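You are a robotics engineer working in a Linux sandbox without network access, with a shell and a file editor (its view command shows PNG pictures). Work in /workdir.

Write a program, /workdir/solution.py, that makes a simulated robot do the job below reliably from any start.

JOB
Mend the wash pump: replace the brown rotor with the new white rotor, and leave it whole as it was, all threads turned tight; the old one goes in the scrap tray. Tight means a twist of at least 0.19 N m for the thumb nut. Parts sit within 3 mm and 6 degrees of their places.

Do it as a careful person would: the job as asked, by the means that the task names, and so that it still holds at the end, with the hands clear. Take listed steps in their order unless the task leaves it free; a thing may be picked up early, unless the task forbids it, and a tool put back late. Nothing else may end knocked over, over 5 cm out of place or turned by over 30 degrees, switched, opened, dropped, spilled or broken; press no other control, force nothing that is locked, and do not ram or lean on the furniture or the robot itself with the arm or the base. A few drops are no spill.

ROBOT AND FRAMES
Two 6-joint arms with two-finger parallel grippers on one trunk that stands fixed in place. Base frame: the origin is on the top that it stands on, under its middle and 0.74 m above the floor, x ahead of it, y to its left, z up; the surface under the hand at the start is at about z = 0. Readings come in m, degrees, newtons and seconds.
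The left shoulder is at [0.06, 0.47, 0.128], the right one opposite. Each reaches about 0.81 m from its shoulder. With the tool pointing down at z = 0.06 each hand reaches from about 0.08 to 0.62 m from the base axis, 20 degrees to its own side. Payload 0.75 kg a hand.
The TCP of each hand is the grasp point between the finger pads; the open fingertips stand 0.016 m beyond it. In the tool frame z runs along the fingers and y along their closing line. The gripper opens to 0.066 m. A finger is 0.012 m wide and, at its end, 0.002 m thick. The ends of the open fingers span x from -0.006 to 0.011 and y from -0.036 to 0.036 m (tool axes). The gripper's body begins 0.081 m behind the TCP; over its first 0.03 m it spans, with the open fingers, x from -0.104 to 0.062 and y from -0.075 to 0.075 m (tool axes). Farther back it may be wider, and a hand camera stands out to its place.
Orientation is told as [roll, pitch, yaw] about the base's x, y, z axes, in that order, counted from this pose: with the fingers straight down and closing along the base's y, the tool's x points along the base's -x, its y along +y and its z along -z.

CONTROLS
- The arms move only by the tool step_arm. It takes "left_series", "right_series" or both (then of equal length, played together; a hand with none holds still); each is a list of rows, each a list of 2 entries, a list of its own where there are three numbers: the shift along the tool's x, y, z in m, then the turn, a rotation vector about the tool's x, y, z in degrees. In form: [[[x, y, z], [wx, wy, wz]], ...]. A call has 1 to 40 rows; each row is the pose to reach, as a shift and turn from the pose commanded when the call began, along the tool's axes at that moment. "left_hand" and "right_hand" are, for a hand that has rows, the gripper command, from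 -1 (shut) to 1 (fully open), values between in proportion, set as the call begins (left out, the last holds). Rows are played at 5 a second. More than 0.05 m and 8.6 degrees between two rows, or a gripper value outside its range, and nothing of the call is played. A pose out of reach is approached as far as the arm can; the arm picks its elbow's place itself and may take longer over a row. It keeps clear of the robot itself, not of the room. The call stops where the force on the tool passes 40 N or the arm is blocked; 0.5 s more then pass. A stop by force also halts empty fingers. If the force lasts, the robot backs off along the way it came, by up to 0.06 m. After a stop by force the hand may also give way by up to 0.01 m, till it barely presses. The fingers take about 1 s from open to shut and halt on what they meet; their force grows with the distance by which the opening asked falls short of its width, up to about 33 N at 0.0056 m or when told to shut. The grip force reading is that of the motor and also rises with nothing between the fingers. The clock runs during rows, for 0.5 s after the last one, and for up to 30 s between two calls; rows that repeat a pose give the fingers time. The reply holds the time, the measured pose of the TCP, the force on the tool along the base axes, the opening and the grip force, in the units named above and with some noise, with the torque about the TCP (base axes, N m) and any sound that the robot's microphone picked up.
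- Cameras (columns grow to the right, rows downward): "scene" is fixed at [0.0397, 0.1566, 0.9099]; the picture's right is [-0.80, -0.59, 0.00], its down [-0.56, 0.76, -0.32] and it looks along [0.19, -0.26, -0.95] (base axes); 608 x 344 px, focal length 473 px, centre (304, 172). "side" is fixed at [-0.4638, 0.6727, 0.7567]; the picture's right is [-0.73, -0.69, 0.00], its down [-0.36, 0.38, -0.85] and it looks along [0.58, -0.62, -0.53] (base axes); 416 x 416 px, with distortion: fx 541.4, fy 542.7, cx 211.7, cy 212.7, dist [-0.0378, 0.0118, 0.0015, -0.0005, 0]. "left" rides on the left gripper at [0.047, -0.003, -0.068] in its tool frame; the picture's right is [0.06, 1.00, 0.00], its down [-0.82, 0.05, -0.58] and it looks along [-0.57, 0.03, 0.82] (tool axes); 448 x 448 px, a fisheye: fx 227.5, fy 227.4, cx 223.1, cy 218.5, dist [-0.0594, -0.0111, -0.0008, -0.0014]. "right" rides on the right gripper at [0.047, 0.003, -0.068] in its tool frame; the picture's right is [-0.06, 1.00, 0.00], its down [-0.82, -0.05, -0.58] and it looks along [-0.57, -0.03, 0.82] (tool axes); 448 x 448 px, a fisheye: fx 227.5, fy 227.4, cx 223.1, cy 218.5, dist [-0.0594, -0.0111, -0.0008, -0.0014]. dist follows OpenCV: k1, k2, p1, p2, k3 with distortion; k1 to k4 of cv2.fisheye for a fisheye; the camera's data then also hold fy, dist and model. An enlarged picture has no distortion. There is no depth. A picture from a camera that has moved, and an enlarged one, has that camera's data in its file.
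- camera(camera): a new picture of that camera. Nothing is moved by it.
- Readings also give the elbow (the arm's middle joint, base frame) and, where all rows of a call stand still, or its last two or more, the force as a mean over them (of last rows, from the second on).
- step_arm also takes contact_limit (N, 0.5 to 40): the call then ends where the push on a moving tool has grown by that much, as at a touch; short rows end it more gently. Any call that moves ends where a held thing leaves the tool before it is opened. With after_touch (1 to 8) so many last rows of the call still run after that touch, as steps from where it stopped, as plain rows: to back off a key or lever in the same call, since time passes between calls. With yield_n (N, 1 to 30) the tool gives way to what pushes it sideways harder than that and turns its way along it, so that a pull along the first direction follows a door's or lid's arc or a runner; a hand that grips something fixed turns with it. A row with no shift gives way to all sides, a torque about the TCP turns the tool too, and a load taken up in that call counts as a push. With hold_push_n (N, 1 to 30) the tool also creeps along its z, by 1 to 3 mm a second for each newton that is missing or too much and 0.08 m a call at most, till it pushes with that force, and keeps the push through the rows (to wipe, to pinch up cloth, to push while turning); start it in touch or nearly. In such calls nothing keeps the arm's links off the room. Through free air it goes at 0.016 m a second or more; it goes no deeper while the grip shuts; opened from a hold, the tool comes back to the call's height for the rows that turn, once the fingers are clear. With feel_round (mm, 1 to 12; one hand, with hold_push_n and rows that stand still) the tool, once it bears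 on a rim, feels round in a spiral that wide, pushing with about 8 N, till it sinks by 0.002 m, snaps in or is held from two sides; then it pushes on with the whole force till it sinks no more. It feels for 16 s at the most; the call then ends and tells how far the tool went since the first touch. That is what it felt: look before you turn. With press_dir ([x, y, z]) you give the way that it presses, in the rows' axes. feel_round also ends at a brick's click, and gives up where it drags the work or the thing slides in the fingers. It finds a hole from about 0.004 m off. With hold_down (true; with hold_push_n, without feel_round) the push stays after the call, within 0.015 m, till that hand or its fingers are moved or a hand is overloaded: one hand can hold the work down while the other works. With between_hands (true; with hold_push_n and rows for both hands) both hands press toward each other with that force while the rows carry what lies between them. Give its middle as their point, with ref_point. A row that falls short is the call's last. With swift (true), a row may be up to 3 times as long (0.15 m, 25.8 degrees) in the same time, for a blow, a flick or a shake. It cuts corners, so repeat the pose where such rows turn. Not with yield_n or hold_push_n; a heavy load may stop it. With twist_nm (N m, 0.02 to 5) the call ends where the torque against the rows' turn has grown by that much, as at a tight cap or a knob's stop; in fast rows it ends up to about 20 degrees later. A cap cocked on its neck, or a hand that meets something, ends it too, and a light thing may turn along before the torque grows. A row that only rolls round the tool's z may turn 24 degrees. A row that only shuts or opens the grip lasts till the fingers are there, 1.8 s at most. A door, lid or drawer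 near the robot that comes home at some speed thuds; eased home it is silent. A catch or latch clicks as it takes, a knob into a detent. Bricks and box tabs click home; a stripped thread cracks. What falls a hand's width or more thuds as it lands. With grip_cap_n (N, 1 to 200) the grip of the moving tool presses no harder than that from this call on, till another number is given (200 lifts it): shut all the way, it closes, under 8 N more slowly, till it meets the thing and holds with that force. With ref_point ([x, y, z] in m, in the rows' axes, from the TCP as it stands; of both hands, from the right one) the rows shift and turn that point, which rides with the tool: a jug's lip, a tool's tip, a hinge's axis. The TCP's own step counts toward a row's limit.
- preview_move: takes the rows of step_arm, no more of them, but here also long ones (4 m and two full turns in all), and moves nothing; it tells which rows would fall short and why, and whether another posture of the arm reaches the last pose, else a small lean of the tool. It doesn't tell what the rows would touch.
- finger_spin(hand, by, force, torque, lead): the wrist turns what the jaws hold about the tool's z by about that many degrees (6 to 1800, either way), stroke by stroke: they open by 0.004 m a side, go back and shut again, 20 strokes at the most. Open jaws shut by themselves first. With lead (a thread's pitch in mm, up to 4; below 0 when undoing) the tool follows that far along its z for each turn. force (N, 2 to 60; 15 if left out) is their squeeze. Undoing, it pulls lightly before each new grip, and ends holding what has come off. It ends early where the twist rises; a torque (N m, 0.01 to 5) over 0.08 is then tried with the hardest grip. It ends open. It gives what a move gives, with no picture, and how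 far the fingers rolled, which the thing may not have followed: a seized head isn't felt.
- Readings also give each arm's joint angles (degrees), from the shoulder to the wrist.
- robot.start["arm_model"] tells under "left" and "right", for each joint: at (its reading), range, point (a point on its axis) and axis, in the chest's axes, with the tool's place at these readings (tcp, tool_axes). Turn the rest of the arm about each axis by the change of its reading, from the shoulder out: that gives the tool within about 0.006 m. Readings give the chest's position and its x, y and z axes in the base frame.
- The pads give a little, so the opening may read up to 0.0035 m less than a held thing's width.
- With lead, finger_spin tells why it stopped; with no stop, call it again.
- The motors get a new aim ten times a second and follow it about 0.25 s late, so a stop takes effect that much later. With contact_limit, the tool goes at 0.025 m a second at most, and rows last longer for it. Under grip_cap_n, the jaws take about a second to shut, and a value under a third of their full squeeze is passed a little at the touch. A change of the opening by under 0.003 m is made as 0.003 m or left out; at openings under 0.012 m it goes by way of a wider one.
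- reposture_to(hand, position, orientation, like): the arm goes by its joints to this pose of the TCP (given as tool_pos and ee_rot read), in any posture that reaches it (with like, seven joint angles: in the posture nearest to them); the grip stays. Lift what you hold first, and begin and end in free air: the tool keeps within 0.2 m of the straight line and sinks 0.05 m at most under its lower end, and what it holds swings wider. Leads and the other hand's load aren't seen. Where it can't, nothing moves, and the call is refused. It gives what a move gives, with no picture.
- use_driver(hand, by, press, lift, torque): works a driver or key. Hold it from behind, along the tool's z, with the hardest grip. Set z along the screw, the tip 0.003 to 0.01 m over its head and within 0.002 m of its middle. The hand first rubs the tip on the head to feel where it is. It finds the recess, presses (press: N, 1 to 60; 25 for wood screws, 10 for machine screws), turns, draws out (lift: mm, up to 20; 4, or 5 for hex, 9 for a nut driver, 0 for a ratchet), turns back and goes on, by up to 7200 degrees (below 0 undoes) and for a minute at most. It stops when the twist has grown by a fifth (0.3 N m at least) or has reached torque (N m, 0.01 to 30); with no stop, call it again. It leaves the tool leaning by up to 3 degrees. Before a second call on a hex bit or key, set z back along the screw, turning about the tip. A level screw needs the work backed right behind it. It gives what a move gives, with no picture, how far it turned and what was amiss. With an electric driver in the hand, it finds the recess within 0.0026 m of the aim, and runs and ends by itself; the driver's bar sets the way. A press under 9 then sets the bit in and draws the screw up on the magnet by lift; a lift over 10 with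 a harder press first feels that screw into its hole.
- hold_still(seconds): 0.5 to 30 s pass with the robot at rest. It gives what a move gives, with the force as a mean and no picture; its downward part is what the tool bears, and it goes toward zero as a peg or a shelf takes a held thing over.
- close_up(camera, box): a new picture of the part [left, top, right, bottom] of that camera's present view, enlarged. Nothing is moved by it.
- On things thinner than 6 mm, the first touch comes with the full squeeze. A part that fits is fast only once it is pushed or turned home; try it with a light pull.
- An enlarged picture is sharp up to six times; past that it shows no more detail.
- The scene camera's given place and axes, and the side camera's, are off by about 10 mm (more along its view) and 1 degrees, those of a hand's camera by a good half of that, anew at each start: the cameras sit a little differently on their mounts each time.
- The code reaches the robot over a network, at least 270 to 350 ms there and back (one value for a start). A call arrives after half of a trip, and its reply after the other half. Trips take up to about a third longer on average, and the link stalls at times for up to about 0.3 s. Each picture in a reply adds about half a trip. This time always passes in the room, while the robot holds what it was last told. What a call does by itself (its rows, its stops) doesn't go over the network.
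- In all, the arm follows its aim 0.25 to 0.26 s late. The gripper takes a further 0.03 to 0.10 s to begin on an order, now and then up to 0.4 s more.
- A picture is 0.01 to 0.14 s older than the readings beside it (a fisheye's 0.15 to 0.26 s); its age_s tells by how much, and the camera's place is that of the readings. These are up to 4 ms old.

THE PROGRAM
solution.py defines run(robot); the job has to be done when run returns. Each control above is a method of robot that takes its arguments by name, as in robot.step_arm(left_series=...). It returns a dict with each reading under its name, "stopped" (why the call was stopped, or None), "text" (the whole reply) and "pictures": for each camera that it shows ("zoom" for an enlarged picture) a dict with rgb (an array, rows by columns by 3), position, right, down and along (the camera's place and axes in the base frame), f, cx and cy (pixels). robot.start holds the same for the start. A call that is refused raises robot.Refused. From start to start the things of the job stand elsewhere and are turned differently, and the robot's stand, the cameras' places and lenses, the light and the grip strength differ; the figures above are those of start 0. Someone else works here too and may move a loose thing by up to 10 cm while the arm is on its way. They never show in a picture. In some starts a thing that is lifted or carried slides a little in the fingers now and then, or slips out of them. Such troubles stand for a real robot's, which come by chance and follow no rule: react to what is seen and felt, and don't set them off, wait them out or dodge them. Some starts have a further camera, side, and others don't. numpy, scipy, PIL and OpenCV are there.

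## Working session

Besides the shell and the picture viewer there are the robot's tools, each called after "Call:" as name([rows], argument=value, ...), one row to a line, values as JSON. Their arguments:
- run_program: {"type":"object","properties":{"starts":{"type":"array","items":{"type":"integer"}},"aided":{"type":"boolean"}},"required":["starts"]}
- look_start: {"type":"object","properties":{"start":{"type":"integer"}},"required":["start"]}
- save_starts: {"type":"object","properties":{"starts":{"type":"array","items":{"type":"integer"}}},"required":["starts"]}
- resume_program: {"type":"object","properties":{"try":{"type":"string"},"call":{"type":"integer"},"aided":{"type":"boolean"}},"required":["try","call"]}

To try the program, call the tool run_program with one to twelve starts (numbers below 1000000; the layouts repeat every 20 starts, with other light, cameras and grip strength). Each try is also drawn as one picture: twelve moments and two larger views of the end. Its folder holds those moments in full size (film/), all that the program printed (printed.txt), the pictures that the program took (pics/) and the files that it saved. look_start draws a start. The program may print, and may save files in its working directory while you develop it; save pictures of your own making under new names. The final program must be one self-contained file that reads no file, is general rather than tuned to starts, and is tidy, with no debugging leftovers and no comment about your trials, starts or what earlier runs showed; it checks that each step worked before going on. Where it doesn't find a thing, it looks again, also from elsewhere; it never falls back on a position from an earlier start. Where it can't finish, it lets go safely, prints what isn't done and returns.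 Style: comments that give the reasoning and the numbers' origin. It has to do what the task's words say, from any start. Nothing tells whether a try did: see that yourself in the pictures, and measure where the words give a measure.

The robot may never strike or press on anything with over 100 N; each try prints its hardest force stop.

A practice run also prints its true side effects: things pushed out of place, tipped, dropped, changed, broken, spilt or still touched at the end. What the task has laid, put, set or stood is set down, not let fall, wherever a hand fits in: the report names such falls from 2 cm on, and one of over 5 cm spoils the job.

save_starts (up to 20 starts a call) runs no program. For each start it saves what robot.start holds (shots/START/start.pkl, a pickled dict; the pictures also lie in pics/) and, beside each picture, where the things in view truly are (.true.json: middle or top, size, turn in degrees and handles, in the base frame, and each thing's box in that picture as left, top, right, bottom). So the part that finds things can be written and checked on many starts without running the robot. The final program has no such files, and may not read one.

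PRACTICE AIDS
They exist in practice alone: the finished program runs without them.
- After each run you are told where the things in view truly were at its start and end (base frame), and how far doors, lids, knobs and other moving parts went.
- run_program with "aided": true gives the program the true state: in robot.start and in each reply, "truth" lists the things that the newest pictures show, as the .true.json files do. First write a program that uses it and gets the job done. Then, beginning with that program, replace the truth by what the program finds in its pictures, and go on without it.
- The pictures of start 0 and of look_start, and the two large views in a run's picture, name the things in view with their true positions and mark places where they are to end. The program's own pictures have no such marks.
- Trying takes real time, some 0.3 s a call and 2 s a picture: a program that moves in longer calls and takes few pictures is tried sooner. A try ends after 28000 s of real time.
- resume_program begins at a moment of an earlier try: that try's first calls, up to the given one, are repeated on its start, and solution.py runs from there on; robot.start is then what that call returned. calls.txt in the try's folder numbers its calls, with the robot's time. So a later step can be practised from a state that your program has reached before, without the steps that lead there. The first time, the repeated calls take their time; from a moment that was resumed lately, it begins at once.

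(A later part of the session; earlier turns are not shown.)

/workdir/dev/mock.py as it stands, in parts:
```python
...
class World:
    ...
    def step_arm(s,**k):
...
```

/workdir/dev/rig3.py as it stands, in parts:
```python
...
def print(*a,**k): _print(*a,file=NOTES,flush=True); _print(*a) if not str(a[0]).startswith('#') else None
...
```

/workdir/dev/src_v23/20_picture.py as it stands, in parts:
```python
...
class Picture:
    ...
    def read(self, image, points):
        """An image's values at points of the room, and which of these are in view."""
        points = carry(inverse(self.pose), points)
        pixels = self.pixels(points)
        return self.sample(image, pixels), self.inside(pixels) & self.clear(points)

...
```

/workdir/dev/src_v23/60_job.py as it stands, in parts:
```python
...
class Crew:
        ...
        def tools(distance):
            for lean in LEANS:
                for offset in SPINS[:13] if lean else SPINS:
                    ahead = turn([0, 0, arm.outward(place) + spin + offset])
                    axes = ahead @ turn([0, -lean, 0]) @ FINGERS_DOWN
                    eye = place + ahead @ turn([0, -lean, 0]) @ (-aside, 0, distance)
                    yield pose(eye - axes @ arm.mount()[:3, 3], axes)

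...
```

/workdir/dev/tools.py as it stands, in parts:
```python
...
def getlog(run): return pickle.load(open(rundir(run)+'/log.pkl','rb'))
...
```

```bash
cd /workdir; grep -v '^#[0-9]* identify' runs/023_start210/notes.txt | cut -c1-200 | tail -60; echo; grep -v '^#[0-9]* identify' runs/023_start219/notes.txt | cut -c1-200 | head -60
```

```text
#-1 t=0 STEP 0 find the pump
#3 t=8 STEP 1 find the white rotor
#3 t=8 find white rotor
#4 t=8 calibrate right
#21 t=41 identify right white rotor 
#31 t=68 STEP 2 find the scrap tray
#35 t=77 STEP 3 find bare bench for the parts
#36 t=80 calibrate left
#55 t=110 STEP 4 take off the first thumb nut
#55 t=110 find first thumb nut
#70 stroke 1 10 False 90.47 [-0.18  0.09 11.57] -0.08
#73 stroke 1 10 False 91.37 [-1.45  0.31 11.87] -0.08
#79 stroke 1 23 False 91.95 [ 0.57  0.17 11.5 ] -0.06
#82 stroke 1 23 False 92.71 [-0.38 -0.11 11.95] -0.03
#85 stroke 1 23 False 93.68 [-0.47  0.03 11.87] 0.01
#88 stroke 1 23 False 94.38 [ 0.77  0.11 12.12] -0.07
#91 stroke 1 23 False 95.3 [-0.28  0.24 12.03] -0.1
#94 stroke 1 23 False 95.41 [-0.36 -0.01 12.46] -0.05
#97 stroke 1 23 False 95.87 [-0.29  0.12 12.43] -0.04
#98 PLAN {('diffuser ring', 0): np.str_('carry'), ('second thumb nut', 1): np.str_('top'), ('white rotor', 0): np.str_('carry')}
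#98 t=247 lift left first thumb nut
#101 t=251 park left
#109 t=275 find first thumb nut
#114 t=284 STEP 5 take off the second thumb nut
#114 t=284 find second thumb nut
#133 stroke 1 10 False 90.73 [-0.49 -0.08 11.41] -0.07
#136 stroke 1 10 False 91.33 [ 0.16  0.06 12.2 ] -0.1
#139 stroke 1 23 False 92.59 [-0.04  0.1  12.67] -0.05
#142 stroke 1 23 False 93.48 [ 0.01  0.07 11.7 ] -0.06
#145 stroke 1 23 False 93.89 [ 0.38 -0.04 12.07] -0.06
#152 stroke 1 23 False 95.49 [-0.42  0.12 10.87] -0.04
#155 stroke 1 23 False 95.6 [-0.47 -0.18 12.41] -0.04
#158 stroke 1 23 False 96.75 [-0.65  0.03 12.64] -0.07
#159 t=444 lift left second thumb nut
#165 INJECT second thumb nut top [267.31 -15.02 128.84] 0.0
injected slip second thumb nuttop; trying again
#165 t=455 back_off left
#167 t=460 find second thumb nut
#167 t=460 identify left second thumb nut  
#191 STOP step_arm stopped in row 15 (left hand): the held thing left the tool; the commanded pose is now the measured one
the fingers have lost the second thumb nut; trying again
#191 t=580 back_off left
#193 t=586 find second thumb nut
#209 STOP step_arm stopped in row 13 (left hand): the held thing left the tool; the commanded pose is now the measured one
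the fingers have lost the second thumb nut; trying again
#209 t=629 back_off left
#211 t=634 find second thumb nut
#229 STOP step_arm stopped in row 13 (left hand): the held thing left the tool; the commanded pose is now the measured one
Stopped, since the fingers have lost the second thumb nut. Not done: take off the second thumb nut, take off the housing, take off the diffuser ring, put the brown rotor in the scrap tray, put in the 
#229 t=689 back_off left
real 1017 cpu 124

#-1 t=0 STEP 0 find the pump
#3 t=8 STEP 1 find the white rotor
#3 t=8 find white rotor
#4 t=8 calibrate right
#20 t=38 identify right white rotor 
#28 t=57 STEP 2 find the scrap tray
#32 t=66 STEP 3 find bare bench for the parts
#33 t=68 calibrate left
#51 t=98 STEP 4 take off the first thumb nut
#51 t=98 find first thumb nut
#66 stroke 1 10 False 90.52 [ 0.69  0.24 10.55] -0.09
#69 stroke 1 10 False 90.95 [-0.98  0.19 11.36] -0.06
#72 stroke 1 23 False 91.79 [-1.18  0.25 11.5 ] -0.08
#75 stroke 1 23 False 92.66 [-0.42  0.25 11.78] -0.08
#78 stroke 1 23 False 93.79 [-0.42  0.22 11.66] -0.09
#81 stroke 1 23 False 94.49 [-0.97  0.22 11.67] -0.07
#84 stroke 1 23 False 95.54 [-0.39  0.33 11.33] -0.08
#87 stroke 1 23 False 95.78 [-0.53 -0.13 11.88] -0.01
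#90 stroke 1 23 False 95.95 [-0.32 -0.   11.92] -0.05
#91 PLAN {('housing', 1): np.str_('carry'), ('diffuser ring', 0): np.str_('top'), ('housing', 0): np.str_('top')}
#91 t=221 lift left first thumb nut
#93 STOP step_arm stopped in row 3 (left hand): the held thing left the tool; the commanded pose is now the measured one
the first thumb nut has slipped out of the fingers; trying again
#93 t=225 back_off left
#95 t=230 find first thumb nut
#95 t=230 identify left first thumb nut  
#116 STOP step_arm stopped in row 13 (left hand): the held thing left the tool; the commanded pose is now the measured one
the fingers have lost the first thumb nut; trying again
#116 t=280 back_off left
#118 t=286 find first thumb nut
#134 stroke 1 10 False 96.18 [-0.34  0.19 11.96] -0.03
#137 stroke 1 23 False 95.83 [-0.44  0.16 12.52] -0.05
#140 stroke 1 23 False 96.51 [ 0.02  0.14 13.02] -0.08
#141 t=348 lift left first thumb nut
#144 t=352 park left
#151 t=372 find first thumb nut
#156 t=381 STEP 5 take off the second thumb nut
#156 t=381 find second thumb nut
#173 stroke 1 10 False 90.61 [ 0.19  0.23 10.18] -0.07
#177 stroke 1 10 False 91.39 [ 0.03  0.14 11.17] -0.06
#180 stroke 1 23 False 92.29 [-1.02  0.   11.95] -0.07
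#183 stroke 1 23 False 93.06 [-0.16  0.05 12.09] -0.07
#186 stroke 1 23 False 94.16 [-1.89  0.21 12.2 ] -0.06
#189 stroke 1 23 False 94.09 [-0.59  0.05 13.16] -0.08
#192 stroke 1 23 False 95.76 [-0.7   0.11 12.28] -0.08
#195 stroke 1 23 False 96.35 [-1.08 -0.03 12.51] -0.02
#198 stroke 1 23 False 96.65 [-0.59  0.39 13.28] -0.06
#199 t=524 lift left second thumb nut
#202 t=528 park left
#210 t=554 find second thumb nut
#215 t=563 STEP 6 take off the housing
#215 t=563 find housing
#230 t=607 lift left housing
#238 INJECT housing carry [256.62 123.42 190.11] 0.0
injected slip housingcarry; trying again
#238 t=625 back_off left
#239 t=627 find housing
#239 t=627 identify left housing  
#247 t=698 identify left housing 
#252 t=741 identify left housing 
```

```bash
cd /workdir; cat dev/lf.py dev/tr.py dev/vf.py dev/job.py; cat dev/xb.sh; grep -l "fingers have lost" runs/*/notes.txt; grep -c "" runs/023_start210/calls.txt
```

```text
# list fits
exec(open('/workdir/dev/tools.py').read())
LOG=getlog(sys.argv[1]); a,b=int(sys.argv[2]),int(sys.argv[3])
for n in range(a,min(b,len(LOG))):
    note=LOG[n][2].get('note')
    if note:
        for f in sorted(note['fits'],key=lambda f:-f['share'])[:1]:
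            if len(sys.argv)>4 and sys.argv[4] not in f['name']: continue
            print(n,note['side'][0],f['name'][:16].ljust(16),'H' if f['held'] else ' ',f"{f['share']:.2f} {len(f['rows']):3d}",six(inverse(f['plate'])@f['pose']),'  d',gap(f['pose'],f['guess']))
# tr.py ABS_RUN name... : changes of the true place of things
exec(open('/workdir/dev/tools.py').read())
LOG=getlog(sys.argv[1]); last={}
for n,(name,k,r) in enumerate(LOG):
    t=r.get('truth')
    if not t: continue
    for x in (t['things'] if isinstance(t,dict) else t):
        if x['name'] in sys.argv[2:] and 'centre' in x:
            c=np.r_[1000*np.array(x['centre']),x.get('tilt') or 0]
            if x['name'] not in last or np.abs(c-last[x['name']]).max()>2.5: print(n,name,x['name'],c.round(),round(x['yaw'])); last[x['name']]=c
# vf.py RUNDIR COLS SIZE n...  : pictures with their fits
exec(open('/workdir/dev/tools.py').read())
from types import SimpleNamespace as NS
LOG=getlog(sys.argv[1]); cols=int(sys.argv[2]); size=int(sys.argv[3]); I=[]
for n in sys.argv[4:]:
    n=int(n); note=LOG[n][2].get('note')
    p=logpic(LOG,n,note['side'] if note else 'scene'); fits=[NS(**f) for f in note['fits']] if note else []
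    fits=sorted(fits,key=lambda f:-f.share)[:1]
    I.append(draw(p,fits,k=size/max(p.size),tag=f'{n} '+' '.join(f'{f.name[:12]} {f.share:.2f}' for f in fits)))
sheet(I,cols)
exec(open('/workdir/dev/tools.py').read())
import io,zlib,base64
from types import SimpleNamespace as NS
def restore(run,step):
    S,F=pickle.load(open(rundir(run)+'/snaps.pkl','rb')); i,call,text=[s for s in S if s[0]==step][0]
    LOG=getlog(run); job=Repair(NS(start=LOG[0][2]))
    class U(pickle.Unpickler):
        def persistent_load(s,i): return job.link if i=='link' else None if i=='none' else globals()[i]
    job.__dict__.update(U(io.BytesIO(zlib.decompress(base64.b64decode(text)))).load())
    job.link.readings=[r for _,_,r in LOG[:call-S[0][1]+1] if 'left_tool_pos' in r][-1]
    return job,LOG
def benchmap(job,k=3):
    b=job.bench; im=np.zeros(b.bare.shape+(3,),np.uint8); im[b.bare]=(120,120,120); im[b.clutter]=(0,0,200); im[b.heights>0]=(0,140,255)
    for t in b.known():
        d=distances(carry(inverse(t.pose),GRID.reshape(-1,3)+[0,0,t.solids[0][5]+1]),t.solids).reshape(b.bare.shape); im[d<0]=(255,100,0)
    return cv2.resize(im[::-1,::-1],None,fx=k,fy=k,interpolation=cv2.INTER_NEAREST)
cd /workdir; cat src/10_geometry.py src/20_picture.py src/30_parts.py src/40_arm.py dev/rig2.py $1 > solution.py
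runs/016_start5/notes.txt
runs/018_start21/notes.txt
runs/018_start26/notes.txt
runs/020_start54/notes.txt
runs/021_start63/notes.txt
runs/022_start96/notes.txt
runs/023_start210/notes.txt
runs/023_start219/notes.txt
233
```

```bash
cd /workdir; cat > dev/t41.py <<'E'
exec(open('/workdir/dev/tools.py').read())
LOG=getlog(sys.argv[1]); a,b=int(sys.argv[2]),int(sys.argv[3])
for n in range(a,min(b,len(LOG))):
    name,k,r=LOG[n]
    t=r.get('truth'); s=''
    if t:
        for x in (t['things'] if isinstance(t,dict) else t):
            if 'nut' in x['name'] and 'centre' in x and x['centre'][2]>0.05: s+=f" {x['name']} {np.round(1000*np.array(x['centre']),1)} y{x['yaw']:.0f} t{x.get('tilt')}"
    if name=='step_arm':
        side='left' if 'left_series' in k else 'right'; rows=k[side+'_series']
        print(n,len(rows),np.round(1000*np.array(rows[-1][0]),1),np.round(rows[-1][1]),{a:b for a,b in k.items() if 'series' not in a},'w',r[side+'_width'],'F',r[side+'_contact_force'],'T',r[side+'_torque'],r['stopped'] and r['stopped'][:60],s)
    else: print(n,name,s)
E
OMP_NUM_THREADS=1 python dev/t41.py /workdir/runs/023_start210 150 232 | cut -c1-260
```

```text
150 23 [ 0.8  0.1 -0.7] [-0.  0.  0.] {} w 0.0359 F [-0.9, 2.4, -1.5] T [-0.02, -0.04, 0.04] None  thumb nut [269. -21. 101.] y-39 t0
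151 18 [ 0.   0.  -0.8] [   0.    0. -300.] {'left_hand': -1.0} w 0.0238 F [0.2, 1.0, -0.5] T [0.1, 0.07, -0.04] None  thumb nut [269. -21. 102.] y-100 t0
152 close_up  thumb nut [269. -21. 102.] y-100 t0
153 18 [ 0.  0. -0.] [  0.   0. 299.] {'left_hand': 0.07272727272727275} w 0.0359 F [0.8, -0.7, -0.5] T [-0.07, -0.04, 0.04] None  thumb nut [269. -22. 102.] y-100 t0
154 17 [ 0.   0.  -0.8] [   0.    0. -298.] {'left_hand': -1.0} w 0.0238 F [0.1, -1.4, 0.3] T [0.11, -0.03, -0.04] None  thumb nut [269. -22. 103.] y-164 t0
155 close_up  thumb nut [269. -22. 103.] y-163 t0
156 17 [ 0.  0. -0.] [  0.   0. 298.] {'left_hand': 0.07272727272727275} w 0.0359 F [0.2, -1.2, -0.1] T [0.04, 0.0, 0.04] None  thumb nut [269. -22. 103.] y-163 t0
157 17 [ 0.   0.  -0.8] [   0.    0. -299.] {'left_hand': -1.0} w 0.0238 F [0.5, -1.0, 0.2] T [-0.03, 0.01, -0.07] None  thumb nut [269. -22. 104.] y134 t0
158 close_up  thumb nut [269. -22. 104.] y135 t0
159 6 [0. 0. 0.] [0. 0. 0.] {'left_hand': -1.0} w 0.0238 F [-0.1, 1.1, 0.4] T [-0.04, -0.08, -0.08] None  thumb nut [269. -22. 104.] y135 t0
160 5 [ -0.4  -1.1 -13.6] [0. 0. 0.] {} w 0.0238 F [0.2, -1.2, 0.0] T [0.09, 0.02, 0.01] None  thumb nut [270. -23. 118.] y134 t1
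161 5 [ -0.9  -1.  -15.9] [-0.  0. -0.] {} w 0.0238 F [-3.0, 5.5, -4.4] T [-0.09, -0.01, 0.01] None  thumb nut [269. -21. 129.] y135 t0
162 close_up  thumb nut [269. -21. 129.] y135 t0
163 6 [0. 0. 0.] [0. 0. 0.] {'left_hand': 0.47878787878787876} w 0.0488 F [-2.6, 6.0, -3.3] T [-0.12, -0.04, -0.01] None  thumb nut [269. -22. 103.] y130 t0
164 hold_still  thumb nut [269. -22. 103.] y130 t0
165 6 [0. 0. 0.] [0. 0. 0.] {'left_hand': -1.0} w 0.0 F [-0.6, 4.4, -0.8] T [0.01, 0.02, 0.01] None  thumb nut [269. -22. 103.] y130 t0
166 6 [0. 0. 0.] [0. 0. 0.] {'left_hand': 0.09090909090909083} w 0.0359 F [2.8, -7.7, 1.7] T [0.07, 0.01, -0.03] None  thumb nut [269. -22. 103.] y130 t0
167 9 [ -1.1  -3.3 -40.3] [ 0.  0. -1.] {} w 0.0359 F [-3.9, 9.7, -3.1] T [-0.05, 0.01, -0.04] None  thumb nut [269. -22. 103.] y130 t0
168 6 [0. 0. 0.] [0. 0. 0.] {'left_hand': 1.0} w 0.0659 F [-0.6, 0.4, 0.4] T [0.03, 0.06, 0.0] None  thumb nut [269. -22. 103.] y130 t0
169 20 [-18.8  15.9 -30.2] [  0.  -0. 120.] {} w 0.0659 F [3.2, -10.9, 3.7] T [0.07, 0.05, 0.05] None  thumb nut [269. -22. 103.] y130 t0
170 20 [ 8.7 -4.5 -0.7] [  1.   1. 150.] {} w 0.0659 F [3.8, -12.4, 4.4] T [0.07, 0.05, 0.09] None  thumb nut [269. -22. 103.] y130 t0
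171 6 [ 7.  19.  25.6] [ 0. -0. 15.] {} w 0.0659 F [-4.1, 10.3, -3.7] T [0.06, 0.04, 0.05] None  thumb nut [269. -22. 103.] y130 t0
172 close_up  thumb nut [269. -22. 103.] y130 t0
173 close_up  thumb nut [269. -22. 103.] y130 t0
174 close_up  thumb nut [269. -22. 103.] y130 t0
175 20 [-12.   -8.6  -4. ] [  -0.    0. -148.] {} w 0.0659 F [4.3, -11.6, 2.7] T [0.08, 0.03, -0.08] None  thumb nut [269. -22. 103.] y130 t0
176 12 [-12.7  -5.4   3.4] [  0.   0. -67.] {} w 0.0659 F [-3.5, 11.8, -4.0] T [-0.1, -0.01, 0.01] None  thumb nut [269. -22. 103.] y130 t0
177 close_up  thumb nut [269. -22. 103.] y130 t0
178 7 [-35.3   7.9   6.3] [ -0.   0. -25.] {} w 0.0659 F [-5.0, 9.4, -3.9] T [-0.05, -0.02, -0.08] None  thumb nut [269. -22. 103.] y130 t0
179 close_up  thumb nut [269. -22. 103.] y130 t0
180 close_up  thumb nut [269. -22. 103.] y130 t0
181 close_up  thumb nut [269. -22. 103.] y130 t0
182 6 [0. 0. 0.] [0. 0. 0.] {'left_hand': 0.07272727272727275} w 0.0351 F [1.4, -3.7, 3.6] T [0.07, 0.06, -0.04] None  thumb nut [269. -22. 103.] y130 t0
183 20 [ 7.4  7.7 -3.6] [  0.  -0. 150.] {} w 0.0351 F [4.1, -10.0, 3.0] T [0.0, -0.03, 0.03] None  thumb nut [269. -22. 103.] y130 t0
184 18 [-19.4   5.1  44.6] [ -0.   0. 106.] {} w 0.0351 F [-2.0, 3.4, 0.6] T [0.1, 0.01, 0.06] None  thumb nut [269. -22. 103.] y130 t0
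185 23 [0. 0. 0.] [-0.  0.  0.] {} w 0.0351 F [2.5, -6.7, 1.4] T [0.08, -0.02, 0.07] None  thumb nut [269. -22. 103.] y130 t0
186 close_up  thumb nut [269. -22. 103.] y130 t0
187 close_up  thumb nut [269. -22. 103.] y130 t0
188 close_up  thumb nut [269. -22. 103.] y130 t0
189 9 [-1.1  2.2 27.2] [0. 0. 0.] {} w 0.0351 F [2.5, -6.7, 0.0] T [0.03, 0.03, 0.0] None  thumb nut [269. -22. 103.] y130 t0
190 23 [ 0.  0. -0.] [ 0. -0.  0.] {} w 0.0351 F [0.6, -2.1, -0.5] T [-0.05, 0.01, -0.01] None  thumb nut [269. -22. 103.] y130 t0
191 34 [ 0.   0.  -0.8] [   0.    0. -300.] {'left_hand': -1.0} w 0.0 F [2.3, 0.1, -0.2] T [0.01, -0.05, -0.11] stopped in row 15 (left hand): the held thing left the tool;  thumb nut [269. -30. 101.] y121 t5
192 6 [0. 0. 0.] [0. 0. 0.] {'left_hand': 0.09090909090909083} w 0.0359 F [-0.8, 1.9, -0.9] T [0.0, -0.01, 0.05] None  thumb nut [269. -22. 103.] y130 t0
193 9 [  6.5   2.  -46.5] [-0. -1. -1.] {} w 0.0359 F [0.4, 0.0, -0.3] T [-0.09, -0.06, -0.05] None  thumb nut [269. -22. 103.] y130 t0
194 6 [0. 0. 0.] [0. 0. 0.] {'left_hand': 1.0} w 0.0659 F [-1.9, 6.4, -3.3] T [-0.07, 0.01, -0.05] None  thumb nut [269. -22. 103.] y130 t0
195 20 [ 11.7  -6.1 -28. ] [   1.   -0. -123.] {} w 0.0659 F [-3.9, 8.6, -2.4] T [0.05, 0.04, -0.08] None  thumb nut [269. -22. 103.] y130 t0
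196 5 [-1.  -2.3 -0. ] [  0.   0. -29.] {} w 0.0659 F [-3.4, 8.4, -3.4] T [0.0, 0.0, -0.03] None  thumb nut [269. -22. 103.] y130 t0
197 close_up  thumb nut [269. -22. 103.] y130 t0
198 close_up  thumb nut [269. -22. 103.] y130 t0
199 close_up  thumb nut [269. -22. 103.] y130 t0
200 6 [0. 0. 0.] [0. 0. 0.] {'left_hand': 0.07272727272727275} w 0.0351 F [-1.6, 2.4, -0.9] T [0.06, 0.05, -0.04] None  thumb nut [269. -22. 103.] y130 t0
201 20 [ 7.4  7.4 -5.9] [  0.  -0. 150.] {} w 0.0351 F [4.9, -10.1, 1.7] T [-0.02, 0.05, 0.01] None  thumb nut [269. -22. 103.] y130 t0
202 19 [-19.8   5.1  46.9] [ -0.   0. 106.] {} w 0.0351 F [0.2, -0.6, 2.7] T [0.05, -0.03, 0.0] None  thumb nut [269. -22. 103.] y130 t0
203 23 [-0.  0.  0.] [0. 0. 0.] {} w 0.0351 F [-0.8, 1.9, -1.2] T [0.03, -0.04, 0.01] None  thumb nut [269. -22. 103.] y130 t0
204 close_up  thumb nut [269. -22. 103.] y130 t0
205 close_up  thumb nut [269. -22. 103.] y130 t0
206 close_up  thumb nut [269. -22. 103.] y130 t0
207 9 [ 0.3  3.2 30.5] [ 0. -0.  1.] {} w 0.0351 F [-0.3, 2.7, -0.9] T [-0.02, -0.04, -0.07] None  thumb nut [269. -22. 103.] y130 t0
208 23 [0. 0. 0.] [-0.  0.  0.] {} w 0.0351 F [2.9, -5.4, 0.0] T [0.1, 0.0, -0.02] None  thumb nut [269. -22. 103.] y130 t0
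209 35 [ 0.   0.  -0.8] [   0.    0. -300.] {'left_hand': -1.0} w 0.0 F [1.1, -0.3, 0.3] T [-0.07, 0.0, 0.04] stopped in row 13 (left hand): the held thing left the tool;  thumb nut [269. -24. 103.] y125 t1
210 6 [0. 0. 0.] [0. 0. 0.] {'left_hand': 0.09090909090909083} w 0.0359 F [-1.4, 3.5, -1.2] T [0.04, 0.01, 0.06] None  thumb nut [269. -22. 103.] y124 t0
211 9 [  3.8  -0.2 -43.3] [-0. -0. -1.] {} w 0.0359 F [-3.1, 6.6, -2.1] T [-0.01, 0.03, 0.04] None  thumb nut [269. -22. 103.] y124 t0
212 6 [0. 0. 0.] [0. 0. 0.] {'left_hand': 1.0} w 0.0659 F [-3.6, 8.5, -3.0] T [-0.08, 0.0, 0.01] None  thumb nut [269. -22. 103.] y124 t0
213 20 [  5.4 -12.2 -28.2] [   1.   -0. -126.] {} w 0.0659 F [-1.4, 3.0, 0.8] T [-0.06, -0.06, -0.05] None  thumb nut [269. -22. 103.] y124 t0
214 8 [-2.4 -2.2  0.1] [  0.   0. -52.] {} w 0.0659 F [-4.0, 9.5, -3.7] T [-0.02, 0.01, -0.05] None  thumb nut [269. -22. 103.] y124 t0
215 close_up  thumb nut [269. -22. 103.] y124 t0
216 close_up  thumb nut [269. -22. 103.] y124 t0
217 close_up  thumb nut [269. -22. 103.] y124 t0
218 6 [0. 0. 0.] [0. 0. 0.] {'left_hand': 0.07272727272727275} w 0.0351 F [0.2, -0.4, 1.4] T [0.05, 0.0, -0.07] None  thumb nut [269. -22. 103.] y124 t0
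219 20 [ 7.3  7.5 -4.3] [  0.  -0. 150.] {} w 0.0351 F [-0.4, -0.7, -1.8] T [-0.06, -0.08, 0.04] None  thumb nut [269. -22. 103.] y124 t0
220 19 [-19.8   5.2  45.3] [ -0.   0. 106.] {} w 0.0351 F [-2.0, 4.1, 0.0] T [0.02, -0.01, 0.02] None  thumb nut [269. -22. 103.] y124 t0
221 23 [0. 0. 0.] [-0. -0.  0.] {} w 0.0351 F [1.7, -3.5, 1.2] T [0.02, 0.01, -0.04] None  thumb nut [269. -22. 103.] y124 t0
222 23 [ 0.6 -1.6  0.4] [ 0. -0. -0.] {} w 0.0351 F [0.0, -0.9, -0.7] T [-0.1, -0.03, 0.03] None  thumb nut [269. -22. 103.] y124 t0
223 close_up  thumb nut [269. -22. 103.] y124 t0
224 close_up  thumb nut [269. -22. 103.] y124 t0
225 close_up  thumb nut [269. -22. 103.] y124 t0
226 9 [-0.1  2.1 27.3] [-0.  0.  0.] {} w 0.0351 F [0.4, -0.5, -1.0] T [-0.09, 0.0, -0.02] None  thumb nut [269. -22. 103.] y124 t0
227 23 [ 0. -0.  0.] [-0. -0. -0.] {} w 0.0351 F [0.8, -1.2, -0.7] T [0.07, 0.01, 0.03] None  thumb nut [269. -22. 103.] y124 t0
228 23 [ 0.6 -0.7 -0.5] [-0.  0. -0.] {} w 0.0351 F [-1.4, 2.7, -2.5] T [-0.09, 0.0, 0.0] None  thumb nut [269. -22. 103.] y124 t0
229 35 [ 0.   0.  -0.8] [   0.    0. -300.] {'left_hand': -1.0} w 0.0 F [-1.1, 0.4, -0.4] T [0.06, 0.0, 0.04] stopped in row 13 (left hand): the held thing left the tool;  thumb nut [269. -22. 103.] y117 t0
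230 6 [0. 0. 0.] [0. 0. 0.] {'left_hand': 0.09090909090909083} w 0.0359 F [-2.7, 5.5, -1.3] T [-0.05, -0.02, 0.01] None  thumb nut [269. -22. 103.] y118 t0
231 9 [  6.6   0.1 -44.1] [-0. -0. -1.] {} w 0.0359 F [-2.1, 4.9, -1.9] T [0.01, 0.03, -0.03] None  thumb nut [269. -22. 103.] y118 t0
```

```bash
cd /workdir; OMP_NUM_THREADS=1 python dev/t41.py /workdir/runs/023_start219 82 142 | cut -c1-260; python - <<'E'
exec(open('/workdir/dev/tools.py').read())
LOG=getlog('/workdir/runs/023_start210')
print(LOG[191][2]['text'])
t=LOG[190][2].get('truth') or LOG[189][2].get('truth')
print(t)
E
```

```text
82 17 [ 0.  0. -0.] [  0.   0. 299.] {'left_hand': 0.07272727272727275} w 0.0352 F [1.1, -1.0, 1.4] T [0.02, 0.08, 0.04] None  thumb nut [270. 132. 102.] y-103 t0 thumb nut [270.  28.  97.] y-90 t0
83 17 [ 0.   0.  -0.8] [   0.    0. -298.] {'left_hand': -1.0} w 0.0232 F [0.1, 1.2, 0.4] T [0.01, -0.07, -0.08] None  thumb nut [270. 133. 103.] y-166 t0 thumb nut [270.  29.  97.] y-90 t0
84 close_up  thumb nut [270. 133. 103.] y-166 t0 thumb nut [270.  29.  97.] y-90 t0
85 17 [ 0.  0. -0.] [  0.   0. 298.] {'left_hand': 0.07272727272727275} w 0.0352 F [-0.5, 0.3, -0.7] T [0.12, 0.0, 0.03] None  thumb nut [270. 133. 103.] y-166 t0 thumb nut [270.  29.  97.] y-90 t0
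86 17 [ 0.   0.  -0.8] [   0.    0. -298.] {'left_hand': -1.0} w 0.0232 F [-0.4, -0.3, -0.9] T [-0.07, 0.03, -0.01] None  thumb nut [269. 133. 103.] y132 t0 thumb nut [270.  29.  97.] y-90 t0
87 close_up  thumb nut [270. 133. 103.] y133 t0 thumb nut [270.  29.  97.] y-90 t0
88 17 [ 0.  0. -0.] [  0.   0. 299.] {'left_hand': 0.07272727272727275} w 0.0352 F [-1.0, 2.1, -1.4] T [-0.02, -0.01, 0.04] None  thumb nut [270. 133. 103.] y133 t0 thumb nut [270.  29.  97.] y-90 t0
89 18 [ 0.   0.  -0.8] [   0.    0. -299.] {'left_hand': -1.0} w 0.0232 F [0.0, 0.9, -0.3] T [-0.03, -0.04, -0.05] None  thumb nut [269. 133. 103.] y73 t0 thumb nut [270.  29.  97.] y-90 t0
90 close_up  thumb nut [269. 133. 103.] y73 t0 thumb nut [270.  29.  97.] y-90 t0
91 6 [0. 0. 0.] [0. 0. 0.] {'left_hand': -1.0} w 0.0232 F [-0.3, 0.5, 0.1] T [-0.05, -0.04, -0.06] None  thumb nut [269. 133. 103.] y73 t0 thumb nut [270.  29.  97.] y-90 t0
92 5 [ -1.1  -0.4 -12.1] [-0. -0.  0.] {} w 0.0232 F [0.8, -1.1, -1.0] T [0.04, 0.09, -0.05] None  thumb nut [269. 132. 103.] y75 t0 thumb nut [270.  28.  97.] y-90 t0
93 7 [ -0.6  -0.7 -16. ] [ 0. -0. -0.] {} w 0.0 F [-0.9, 1.1, -1.1] T [-0.05, 0.01, 0.01] stopped in row 3 (left hand): the held thing left the tool;   thumb nut [270. 133. 103.] y76 t0 thumb nut [269.  29.  97.] y-90 t0
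94 6 [0. 0. 0.] [0. 0. 0.] {'left_hand': 0.09090909090909083} w 0.036 F [-0.9, 2.0, -0.3] T [-0.06, -0.04, 0.05] None  thumb nut [270. 133. 103.] y76 t0 thumb nut [269.  29.  97.] y-90 t0
95 9 [ -1.8  -1.8 -42.1] [-0.  0. -1.] {} w 0.036 F [1.0, -1.9, -0.4] T [0.06, -0.04, 0.0] None  thumb nut [270. 133. 103.] y76 t0 thumb nut [269.  29.  97.] y-90 t0
96 6 [0. 0. 0.] [0. 0. 0.] {'left_hand': 1.0} w 0.066 F [-0.5, 0.0, -1.7] T [-0.01, 0.04, -0.01] None  thumb nut [270. 133. 103.] y76 t0 thumb nut [269.  29.  97.] y-90 t0
97 20 [  2.1 -32.1  -3.9] [-11.   8. 103.] {} w 0.066 F [-0.1, -0.9, 1.0] T [0.09, -0.02, 0.02] None  thumb nut [270. 133. 103.] y76 t0 thumb nut [269.  29.  97.] y-90 t0
98 close_up  thumb nut [270. 133. 103.] y76 t0 thumb nut [269.  29.  97.] y-90 t0
99 close_up  thumb nut [270. 133. 103.] y76 t0 thumb nut [269.  29.  97.] y-90 t0
100 close_up  thumb nut [270. 133. 103.] y76 t0 thumb nut [269.  29.  97.] y-90 t0
101 9 [57.2 -1.3 -2.2] [  1. -12.  -5.] {} w 0.066 F [2.8, -4.5, 1.3] T [0.01, 0.06, -0.03] None  thumb nut [270. 133. 103.] y76 t0 thumb nut [269.  29.  97.] y-90 t0
102 close_up  thumb nut [270. 133. 103.] y76 t0 thumb nut [269.  29.  97.] y-90 t0
103 10 [-36.7 -14.6   6.6] [-0.  0. 50.] {} w 0.066 F [-1.3, -0.3, 2.5] T [0.06, 0.03, 0.05] None  thumb nut [270. 133. 103.] y76 t0 thumb nut [269.  29.  97.] y-90 t0
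104 close_up  thumb nut [270. 133. 103.] y76 t0 thumb nut [269.  29.  97.] y-90 t0
105 close_up  thumb nut [270. 133. 103.] y76 t0 thumb nut [269.  29.  97.] y-90 t0
106 close_up  thumb nut [270. 133. 103.] y76 t0 thumb nut [269.  29.  97.] y-90 t0
107 6 [0. 0. 0.] [0. 0. 0.] {'left_hand': 0.07272727272727275} w 0.035 F [-0.2, 1.3, 1.2] T [-0.1, 0.02, -0.01] None  thumb nut [270. 133. 103.] y76 t0 thumb nut [269.  29.  97.] y-90 t0
108 20 [13.8 -4.2 -6.9] [ -0.  -0. 150.] {} w 0.035 F [3.2, -6.4, 0.5] T [-0.01, -0.06, 0.07] None  thumb nut [270. 133. 103.] y76 t0 thumb nut [269.  29.  97.] y-90 t0
109 4 [-1.3  2.6 50.4] [-0. -0.  0.] {} w 0.035 F [0.6, -1.1, 2.9] T [0.04, 0.07, 0.03] None  thumb nut [270. 133. 103.] y76 t0 thumb nut [269.  29.  97.] y-90 t0
110 23 [ 0. -0.  0.] [ 0. -0. -0.] {} w 0.035 F [-2.0, 1.9, -0.6] T [0.02, 0.01, 0.04] None  thumb nut [270. 133. 103.] y76 t0 thumb nut [269.  29.  97.] y-90 t0
111 close_up  thumb nut [270. 133. 103.] y76 t0 thumb nut [269.  29.  97.] y-90 t0
112 close_up  thumb nut [270. 133. 103.] y76 t0 thumb nut [269.  29.  97.] y-90 t0
113 close_up  thumb nut [270. 133. 103.] y76 t0 thumb nut [269.  29.  97.] y-90 t0
114 9 [-0.9  1.6 27.4] [ 0. -0.  0.] {} w 0.035 F [-1.6, 2.5, -0.9] T [-0.05, -0.07, -0.02] None  thumb nut [270. 133. 103.] y76 t0 thumb nut [269.  29.  97.] y-90 t0
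115 23 [0. 0. 0.] [-0. -0. -0.] {} w 0.035 F [-1.3, -0.1, -1.0] T [-0.05, 0.01, 0.04] None  thumb nut [270. 133. 103.] y76 t0 thumb nut [269.  29.  97.] y-90 t0
116 34 [ 0.   0.  -0.8] [   0.    0. -300.] {'left_hand': -1.0} w 0.0 F [-0.7, 2.0, 0.1] T [-0.11, 0.04, 0.07] stopped in row 13 (left hand): the held thing left the tool;  thumb nut [269. 132. 103.] y70 t0 thumb nut [271.  28.  97.] y-89 t0
117 6 [0. 0. 0.] [0. 0. 0.] {'left_hand': 0.09090909090909083} w 0.036 F [-1.2, 2.4, -0.9] T [0.01, -0.05, 0.08] None  thumb nut [269. 132. 103.] y72 t0 thumb nut [271.  28.  97.] y-89 t0
118 9 [  3.6   1.2 -41.9] [-0. -0. -0.] {} w 0.036 F [0.1, 0.5, -0.8] T [0.04, 0.05, -0.06] None  thumb nut [269. 132. 103.] y72 t0 thumb nut [271.  28.  97.] y-89 t0
119 6 [0. 0. 0.] [0. 0. 0.] {'left_hand': 1.0} w 0.066 F [-1.5, 3.0, -2.3] T [-0.09, 0.02, -0.02] None  thumb nut [269. 132. 103.] y72 t0 thumb nut [271.  28.  97.] y-89 t0
120 12 [-16.1  11.9 -26.5] [  0.  -1. -65.] {} w 0.066 F [-3.0, 5.5, -1.8] T [0.0, -0.09, -0.04] None  thumb nut [269. 132. 103.] y72 t0 thumb nut [271.  28.  97.] y-89 t0
121 close_up  thumb nut [269. 132. 103.] y72 t0 thumb nut [271.  28.  97.] y-89 t0
122 close_up  thumb nut [269. 132. 103.] y72 t0 thumb nut [271.  28.  97.] y-89 t0
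123 close_up  thumb nut [269. 132. 103.] y72 t0 thumb nut [271.  28.  97.] y-89 t0
124 6 [0. 0. 0.] [0. 0. 0.] {'left_hand': 0.07272727272727275} w 0.035 F [-2.0, 4.4, -1.8] T [-0.03, -0.02, -0.08] None  thumb nut [269. 132. 103.] y72 t0 thumb nut [271.  28.  97.] y-89 t0
125 20 [14.5 -6.8 -3.2] [ -0.  -0. 150.] {} w 0.035 F [4.0, -5.7, 1.7] T [-0.03, 0.07, 0.09] None  thumb nut [269. 132. 103.] y72 t0 thumb nut [271.  28.  97.] y-89 t0
126 4 [-1.1  2.3 42.6] [-0. -0.  0.] {} w 0.035 F [0.9, 0.2, 1.5] T [0.08, 0.03, -0.05] None  thumb nut [269. 132. 103.] y72 t0 thumb nut [271.  28.  97.] y-89 t0
127 23 [0. 0. 0.] [ 0.  0. -0.] {} w 0.035 F [-0.2, 0.6, -1.7] T [-0.04, -0.07, 0.0] None  thumb nut [269. 132. 103.] y72 t0 thumb nut [271.  28.  97.] y-89 t0
128 close_up  thumb nut [269. 132. 103.] y72 t0 thumb nut [271.  28.  97.] y-89 t0
129 close_up  thumb nut [269. 132. 103.] y72 t0 thumb nut [271.  28.  97.] y-89 t0
130 close_up  thumb nut [269. 132. 103.] y72 t0 thumb nut [271.  28.  97.] y-89 t0
131 9 [-0.4 -0.1 26.5] [ 0. -0.  0.] {} w 0.035 F [0.5, 0.3, -0.2] T [0.01, -0.04, 0.02] None  thumb nut [269. 132. 103.] y72 t0 thumb nut [271.  28.  97.] y-89 t0
132 23 [0. 0. 0.] [ 0. -0. -0.] {} w 0.035 F [-0.3, -0.1, -0.9] T [-0.06, -0.03, 0.04] None  thumb nut [269. 132. 103.] y72 t0 thumb nut [271.  28.  97.] y-89 t0
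133 34 [ 0.   0.  -0.8] [   0.    0. -300.] {'left_hand': -1.0} w 0.0236 F [-0.5, 0.4, 0.1] T [0.06, 0.03, -0.03] None  thumb nut [269. 131. 104.] y11 t0 thumb nut [271.  28.  97.] y-89 t0
134 close_up  thumb nut [269. 131. 104.] y11 t0 thumb nut [271.  28.  97.] y-89 t0
135 18 [ 0.  0. -0.] [  0.   0. 299.] {'left_hand': 0.07272727272727275} w 0.0356 F [0.2, 0.6, -1.4] T [-0.04, -0.03, 0.07] None  thumb nut [269. 131. 103.] y11 t0 thumb nut [271.  28.  97.] y-89 t0
136 18 [ 0.   0.  -0.8] [   0.    0. -299.] {'left_hand': -1.0} w 0.0236 F [0.8, 0.5, -0.5] T [0.06, -0.05, -0.05] None  thumb nut [269. 132. 103.] y-51 t0 thumb nut [271.  28.  97.] y-89 t0
137 close_up  thumb nut [269. 132. 103.] y-50 t0 thumb nut [271.  28.  97.] y-89 t0
138 17 [ 0.  0. -0.] [  0.   0. 299.] {'left_hand': 0.07272727272727275} w 0.0356 F [-1.1, 2.0, -1.7] T [-0.02, -0.07, 0.04] None  thumb nut [269. 132. 103.] y-50 t0 thumb nut [271.  28.  97.] y-89 t0
139 17 [ 0.   0.  -0.8] [   0.    0. -298.] {'left_hand': -1.0} w 0.0236 F [-0.2, 0.3, -1.1] T [0.02, -0.04, -0.08] None  thumb nut [269. 132. 104.] y-112 t0 thumb nut [271.  28.  97.] y-89 t0
140 close_up  thumb nut [269. 132. 104.] y-112 t0 thumb nut [271.  28.  97.] y-89 t0
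141 6 [0. 0. 0.] [0. 0. 0.] {'left_hand': -1.0} w 0.0236 F [0.2, 0.7, -0.2] T [-0.03, 0.02, -0.06] None  thumb nut [269. 132. 104.] y-112 t0 thumb nut [271.  28.  97.] y-89 t0
clock: 580.5
left_tool_pos: [0.2833, -0.0158, 0.1145]
left_ee_rot: [2.6, 5.9, -117.4]
left_contact_force: [2.3, 0.1, -0.2]
left_torque: [0.01, -0.05, -0.11]
left_width: 0.0
left_grip_force: 25.4
left_joint angles: [67.6, 40.6, 0.0, 50.2, -6.2, 91.0, -50.0]
left_elbow: [0.1521, 0.2479, 0.3168]
right_tool_pos: [0.3045, -0.4663, 0.2407]
right_ee_rot: [1.5, -1.3, 2.7]
right_contact_force: [-0.2, 0.5, -0.1]
right_torque: [-0.02, -0.01, 0.01]
right_width: 0.0659
right_grip_force: 0.1
right_joint angles: [-0.5, -22.4, 0.0, 110.1, 1.6, 91.2, -3.1]
right_elbow: [0.0011, -0.47, 0.4279]
left joints allow a turn about the tool's z of: [120.0, -220.0]
chest position: [0.0001, -0.0002, 0.1281]
chest axes: [[1.0, 0.0, 0.0], [0.0, 1.0, 0.0], [0.0, 0.0, 1.0]]
stopped in row 15 (left hand): the held thing left the tool; the commanded pose is now the measured one
[{'name': 'pump motor', 'centre': [0.255, 0.03, 0.055], 'size': [0.122, 0.091, 0.094], 'yaw': -90.0, 'tilt': 0, 'foot_top_z': [0.008, 0.102]}, {'name': 'white rotor', 'centre': [0.069, -0.068, 0.023], 'size': [0.034, 0.034, 0.046], 'yaw': -33.0, 'tilt': 0, 'foot_top_z': [0.0, 0.046]}, {'name': 'pump housing', 'centre': [0.285, 0.03, 0.086], 'size': [0.12, 0.09, 0.056], 'yaw': -90.0, 'tilt': 0, 'foot_top_z': [0.058, 0.114]}, {'name': 'thumb nut', 'centre': [0.248, 0.201, 0.007], 'size': [0.025, 0.025, 0.014], 'yaw': 72.0, 'tilt': 0, 'foot_top_z': [0.0, 0.014]}, {'name': 'thumb nut', 'centre': [0.269, -0.022, 0.103], 'size': [0.025, 0.025, 0.014], 'yaw': 130.0, 'tilt': 0, 'foot_top_z': [0.096, 0.11]}, {'name': 'scrap', 'top': [0.358, -0.138, 0.004], 'size': [0.144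, 0.104], 'yaw': 13.0}, {'name': 'scrap tray', 'centre': [0.358, -0.138, 0.015], 'size': [0.15, 0.11, 0.03], 'yaw': 13.0, 'tilt': 0, 'foot_top_z': [0.0, 0.03]}, {'name': 'leaflet', 'centre': [0.588, 0.079, 0.133], 'size': [0.42, 0.193, 0.265], 'yaw': -98.0, 'tilt': 0, 'foot_top_z': [0.0, 0.265]}]
```

```bash
cd /workdir; sed -n 188,193p runs/023_start210/calls.txt | cut -c1-150; cp solution.py dev/solution_023.py; cat > solution.py <<'E'
import numpy as np
def run(robot):
    def show(tag,r):
        t=r.get('truth'); s=''
        for x in (t['things'] if isinstance(t,dict) else t):
            if 'nut' in x['name'] and x['centre'][2]>0.05: s+=f" {np.round(1000*np.array(x['centre']),1)} y{x['yaw']:.0f} t{x.get('tilt')}"
        print(tag,np.round(1000*np.array(r['left_tool_pos']),1),r['left_ee_rot'][2],'w',r['left_width'],'F',r['left_contact_force'],'T',r['left_torque'][2],s,r['stopped'] and r['stopped'][:50])
    def step(tag,z=0,w=0,n=2,**k):
        r=robot.step_arm(left_series=[[[0,0,-z*(i+1)/n/1000],[0,0,-w*(i+1)/n]] for i in range(n)],**k); show(tag,r); return r
    step('close',n=6,left_hand=-1)
    for i in range(7): step('undo',w=4)
    for i in range(7): step('back',w=-4)
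    step('open',n=6,left_hand=0.07)
    step('close',n=6,left_hand=-1)
    for i in range(8): r=step('up',z=3)
    for i in range(8): r=step('down',z=-3)
    step('open',n=6,left_hand=0.07)
    show('wait',robot.hold_still(seconds=20))
    step('close',n=6,left_hand=-1)
    for i in range(7): step('undo',w=4)
    for i in range(12): step('back',w=-4)
    for i in range(12): step('undo',w=4)
E
```

```text
188 568.3 s close_up
189 571.2 s step_arm
190 576.7 s step_arm
191 580.5 s step_arm
192 582.9 s step_arm
193 585.5 s step_arm
```

Call:
resume_program(try="023_start210", call=190, aided=true)

```text
start 210: the program ran to its end; ended at 684 s after 67 calls; force stops 0; side effects: wj thumb1 is still touched; picture: runs/024_start210/film.png
truly, at the start (base frame, m): pump motor middle [0.256, 0.03, 0.055], turned -90.0 degrees; white rotor middle [0.069, -0.068, 0.023], turned -33.0 degrees; diffuser ring middle [0.27, 0.03, 0.071], turned -90.0 degrees; pump housing middle [0.286, 0.03, 0.086], turned -90.0 degrees; thumb nut middle [0.27, 0.082, 0.097], turned -90.0 degrees; thumb nut middle [0.27, -0.022, 0.097], turned -90.0 degrees; scrap top [0.358, -0.138, 0.004], turned 13.0 degrees; scrap tray middle [0.358, -0.138, 0.015], turned 13.0 degrees; leaflet middle [0.588, 0.079, 0.133], turned -98.0 degrees
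truly, at the end (base frame, m): pump motor middle [0.255, 0.03, 0.055], turned -90.0 degrees; white rotor middle [0.069, -0.068, 0.023], turned -33.0 degrees; diffuser ring middle [0.27, 0.031, 0.071], turned -91.0 degrees; pump housing middle [0.285, 0.031, 0.086], turned -91.0 degrees; thumb nut middle [0.248, 0.201, 0.007], turned 72.0 degrees; thumb nut middle [0.269, -0.022, 0.104], turned 128.0 degrees; scrap top [0.358, -0.138, 0.004], turned 13.0 degrees; scrap tray middle [0.358, -0.138, 0.015], turned 13.0 degrees; leaflet middle [0.588, 0.079, 0.133], turned -98.0 degrees
7 114.1] 163.0 w 0.023 F [0.3, -3.8, -0.1] T -0.02  [269. -22. 103.] y125 t0 None
undo [273.4 -21.4 114.2] 167.2 w 0.023 F [-0.1, 0.7, 0.5] T -0.05  [269. -22. 103.] y129 t0 None
back [273.6 -21.8 115.7] 164.0 w 0.023 F [1.8, -6.8, 0.6] T 0.07  [270. -22. 105.] y126 t0 None
back [273.4 -21.9 115.6] 159.9 w 0.023 F [1.9, -5.2, 1.5] T 0.05  [270. -23. 104.] y122 t0 None
back [273.7 -21.8 116.5] 156.0 w 0.023 F [0.6, -1.2, 0.0] T 0.07  [270. -22. 105.] y118 t0 None
back [273.2 -21.2 116.7] 151.8 w 0.023 F [-1.8, 7.6, -3.5] T 0.04  [269. -22. 105.] y113 t0 None
back [273.6 -21.7 116.8] 148.2 w 0.023 F [0.8, 0.5, -0.5] T 0.05  [270. -22. 105.] y110 t0 None
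back [273.3 -21.5 114.3] 144.0 w 0.023 F [-0.6, 2.7, -4.1] T 0.08  [269. -22. 103.] y106 t0 None
back [273.3 -21.6 114.2] 139.9 w 0.023 F [0.2, -2.2, -0.6] T 0.1  [269. -22. 103.] y102 t0 None
back [273.3 -21.8 113.9] 135.9 w 0.023 F [3.1, -10.6, 2.0] T 0.05  [269. -22. 103.] y97 t0 None
back [273.3 -21.8 113.9] 132.0 w 0.023 F [2.9, -9.1, 2.7] T 0.1  [269. -22. 103.] y94 t0 None
back [273.2 -21.1 114.4] 128.1 w 0.023 F [-1.1, 4.7, -4.7] T 0.05  [269. -21. 103.] y89 t0 None
back [273.2 -21.1 114.3] 124.2 w 0.023 F [1.3, -4.7, -0.8] T 0.11  [269. -21. 103.] y86 t0 None
back [273.3 -21.4 114. ] 120.3 w 0.023 F [1.7, -5.9, -0.2] T 0.09  [269. -22. 103.] y82 t0 None
undo [273.3 -21.4 114. ] 123.2 w 0.023 F [2.5, -3.9, -1.2] T -0.07  [269. -22. 103.] y84 t0 None
undo [273.3 -21.4 113.9] 127.2 w 0.023 F [0.4, -1.2, -2.1] T -0.07  [269. -22. 103.] y88 t0 None
undo [273.3 -21.4 114. ] 131.2 w 0.023 F [-2.3, 6.3, -4.9] T -0.08  [269. -22. 103.] y92 t0 None
undo [273.  -21.  114.7] 135.3 w 0.023 F [-2.7, 8.3, -6.0] T -0.09  [269. -21. 103.] y96 t0 None
undo [273.  -21.  114.7] 139.2 w 0.023 F [-1.9, 5.1, -4.7] T -0.09  [269. -21. 103.] y100 t0 None
undo [273.  -21.  114.6] 143.3 w 0.023 F [-0.9, 3.7, -3.0] T -0.09  [269. -21. 103.] y104 t0 None
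undo [273.  -21.  114.7] 147.3 w 0.023 F [-1.4, 6.4, -2.3] T -0.02  [269. -21. 103.] y108 t0 None
undo [273.  -21.  114.8] 151.4 w 0.023 F [0.1, -0.7, -1.0] T -0.04  [269. -21. 104.] y112 t0 None
undo [273.1 -21.3 114.9] 155.4 w 0.023 F [0.7, -2.4, -1.1] T 0.0  [269. -22. 104.] y116 t0 None
undo [273.1 -21.1 114.9] 159.3 w 0.023 F [-0.3, 2.4, -1.3] T -0.09  [269. -21. 104.] y120 t0 None
undo [273.3 -21.4 114.9] 163.4 w 0.023 F [1.4, 0.0, -0.4] T -0.09  [269. -22. 104.] y124 t0 None
undo [273.3 -21.5 115. ] 167.4 w 0.023 F [1.0, -1.1, -0.7] T -0.09  [269. -22. 104.] y128 t0 None
```

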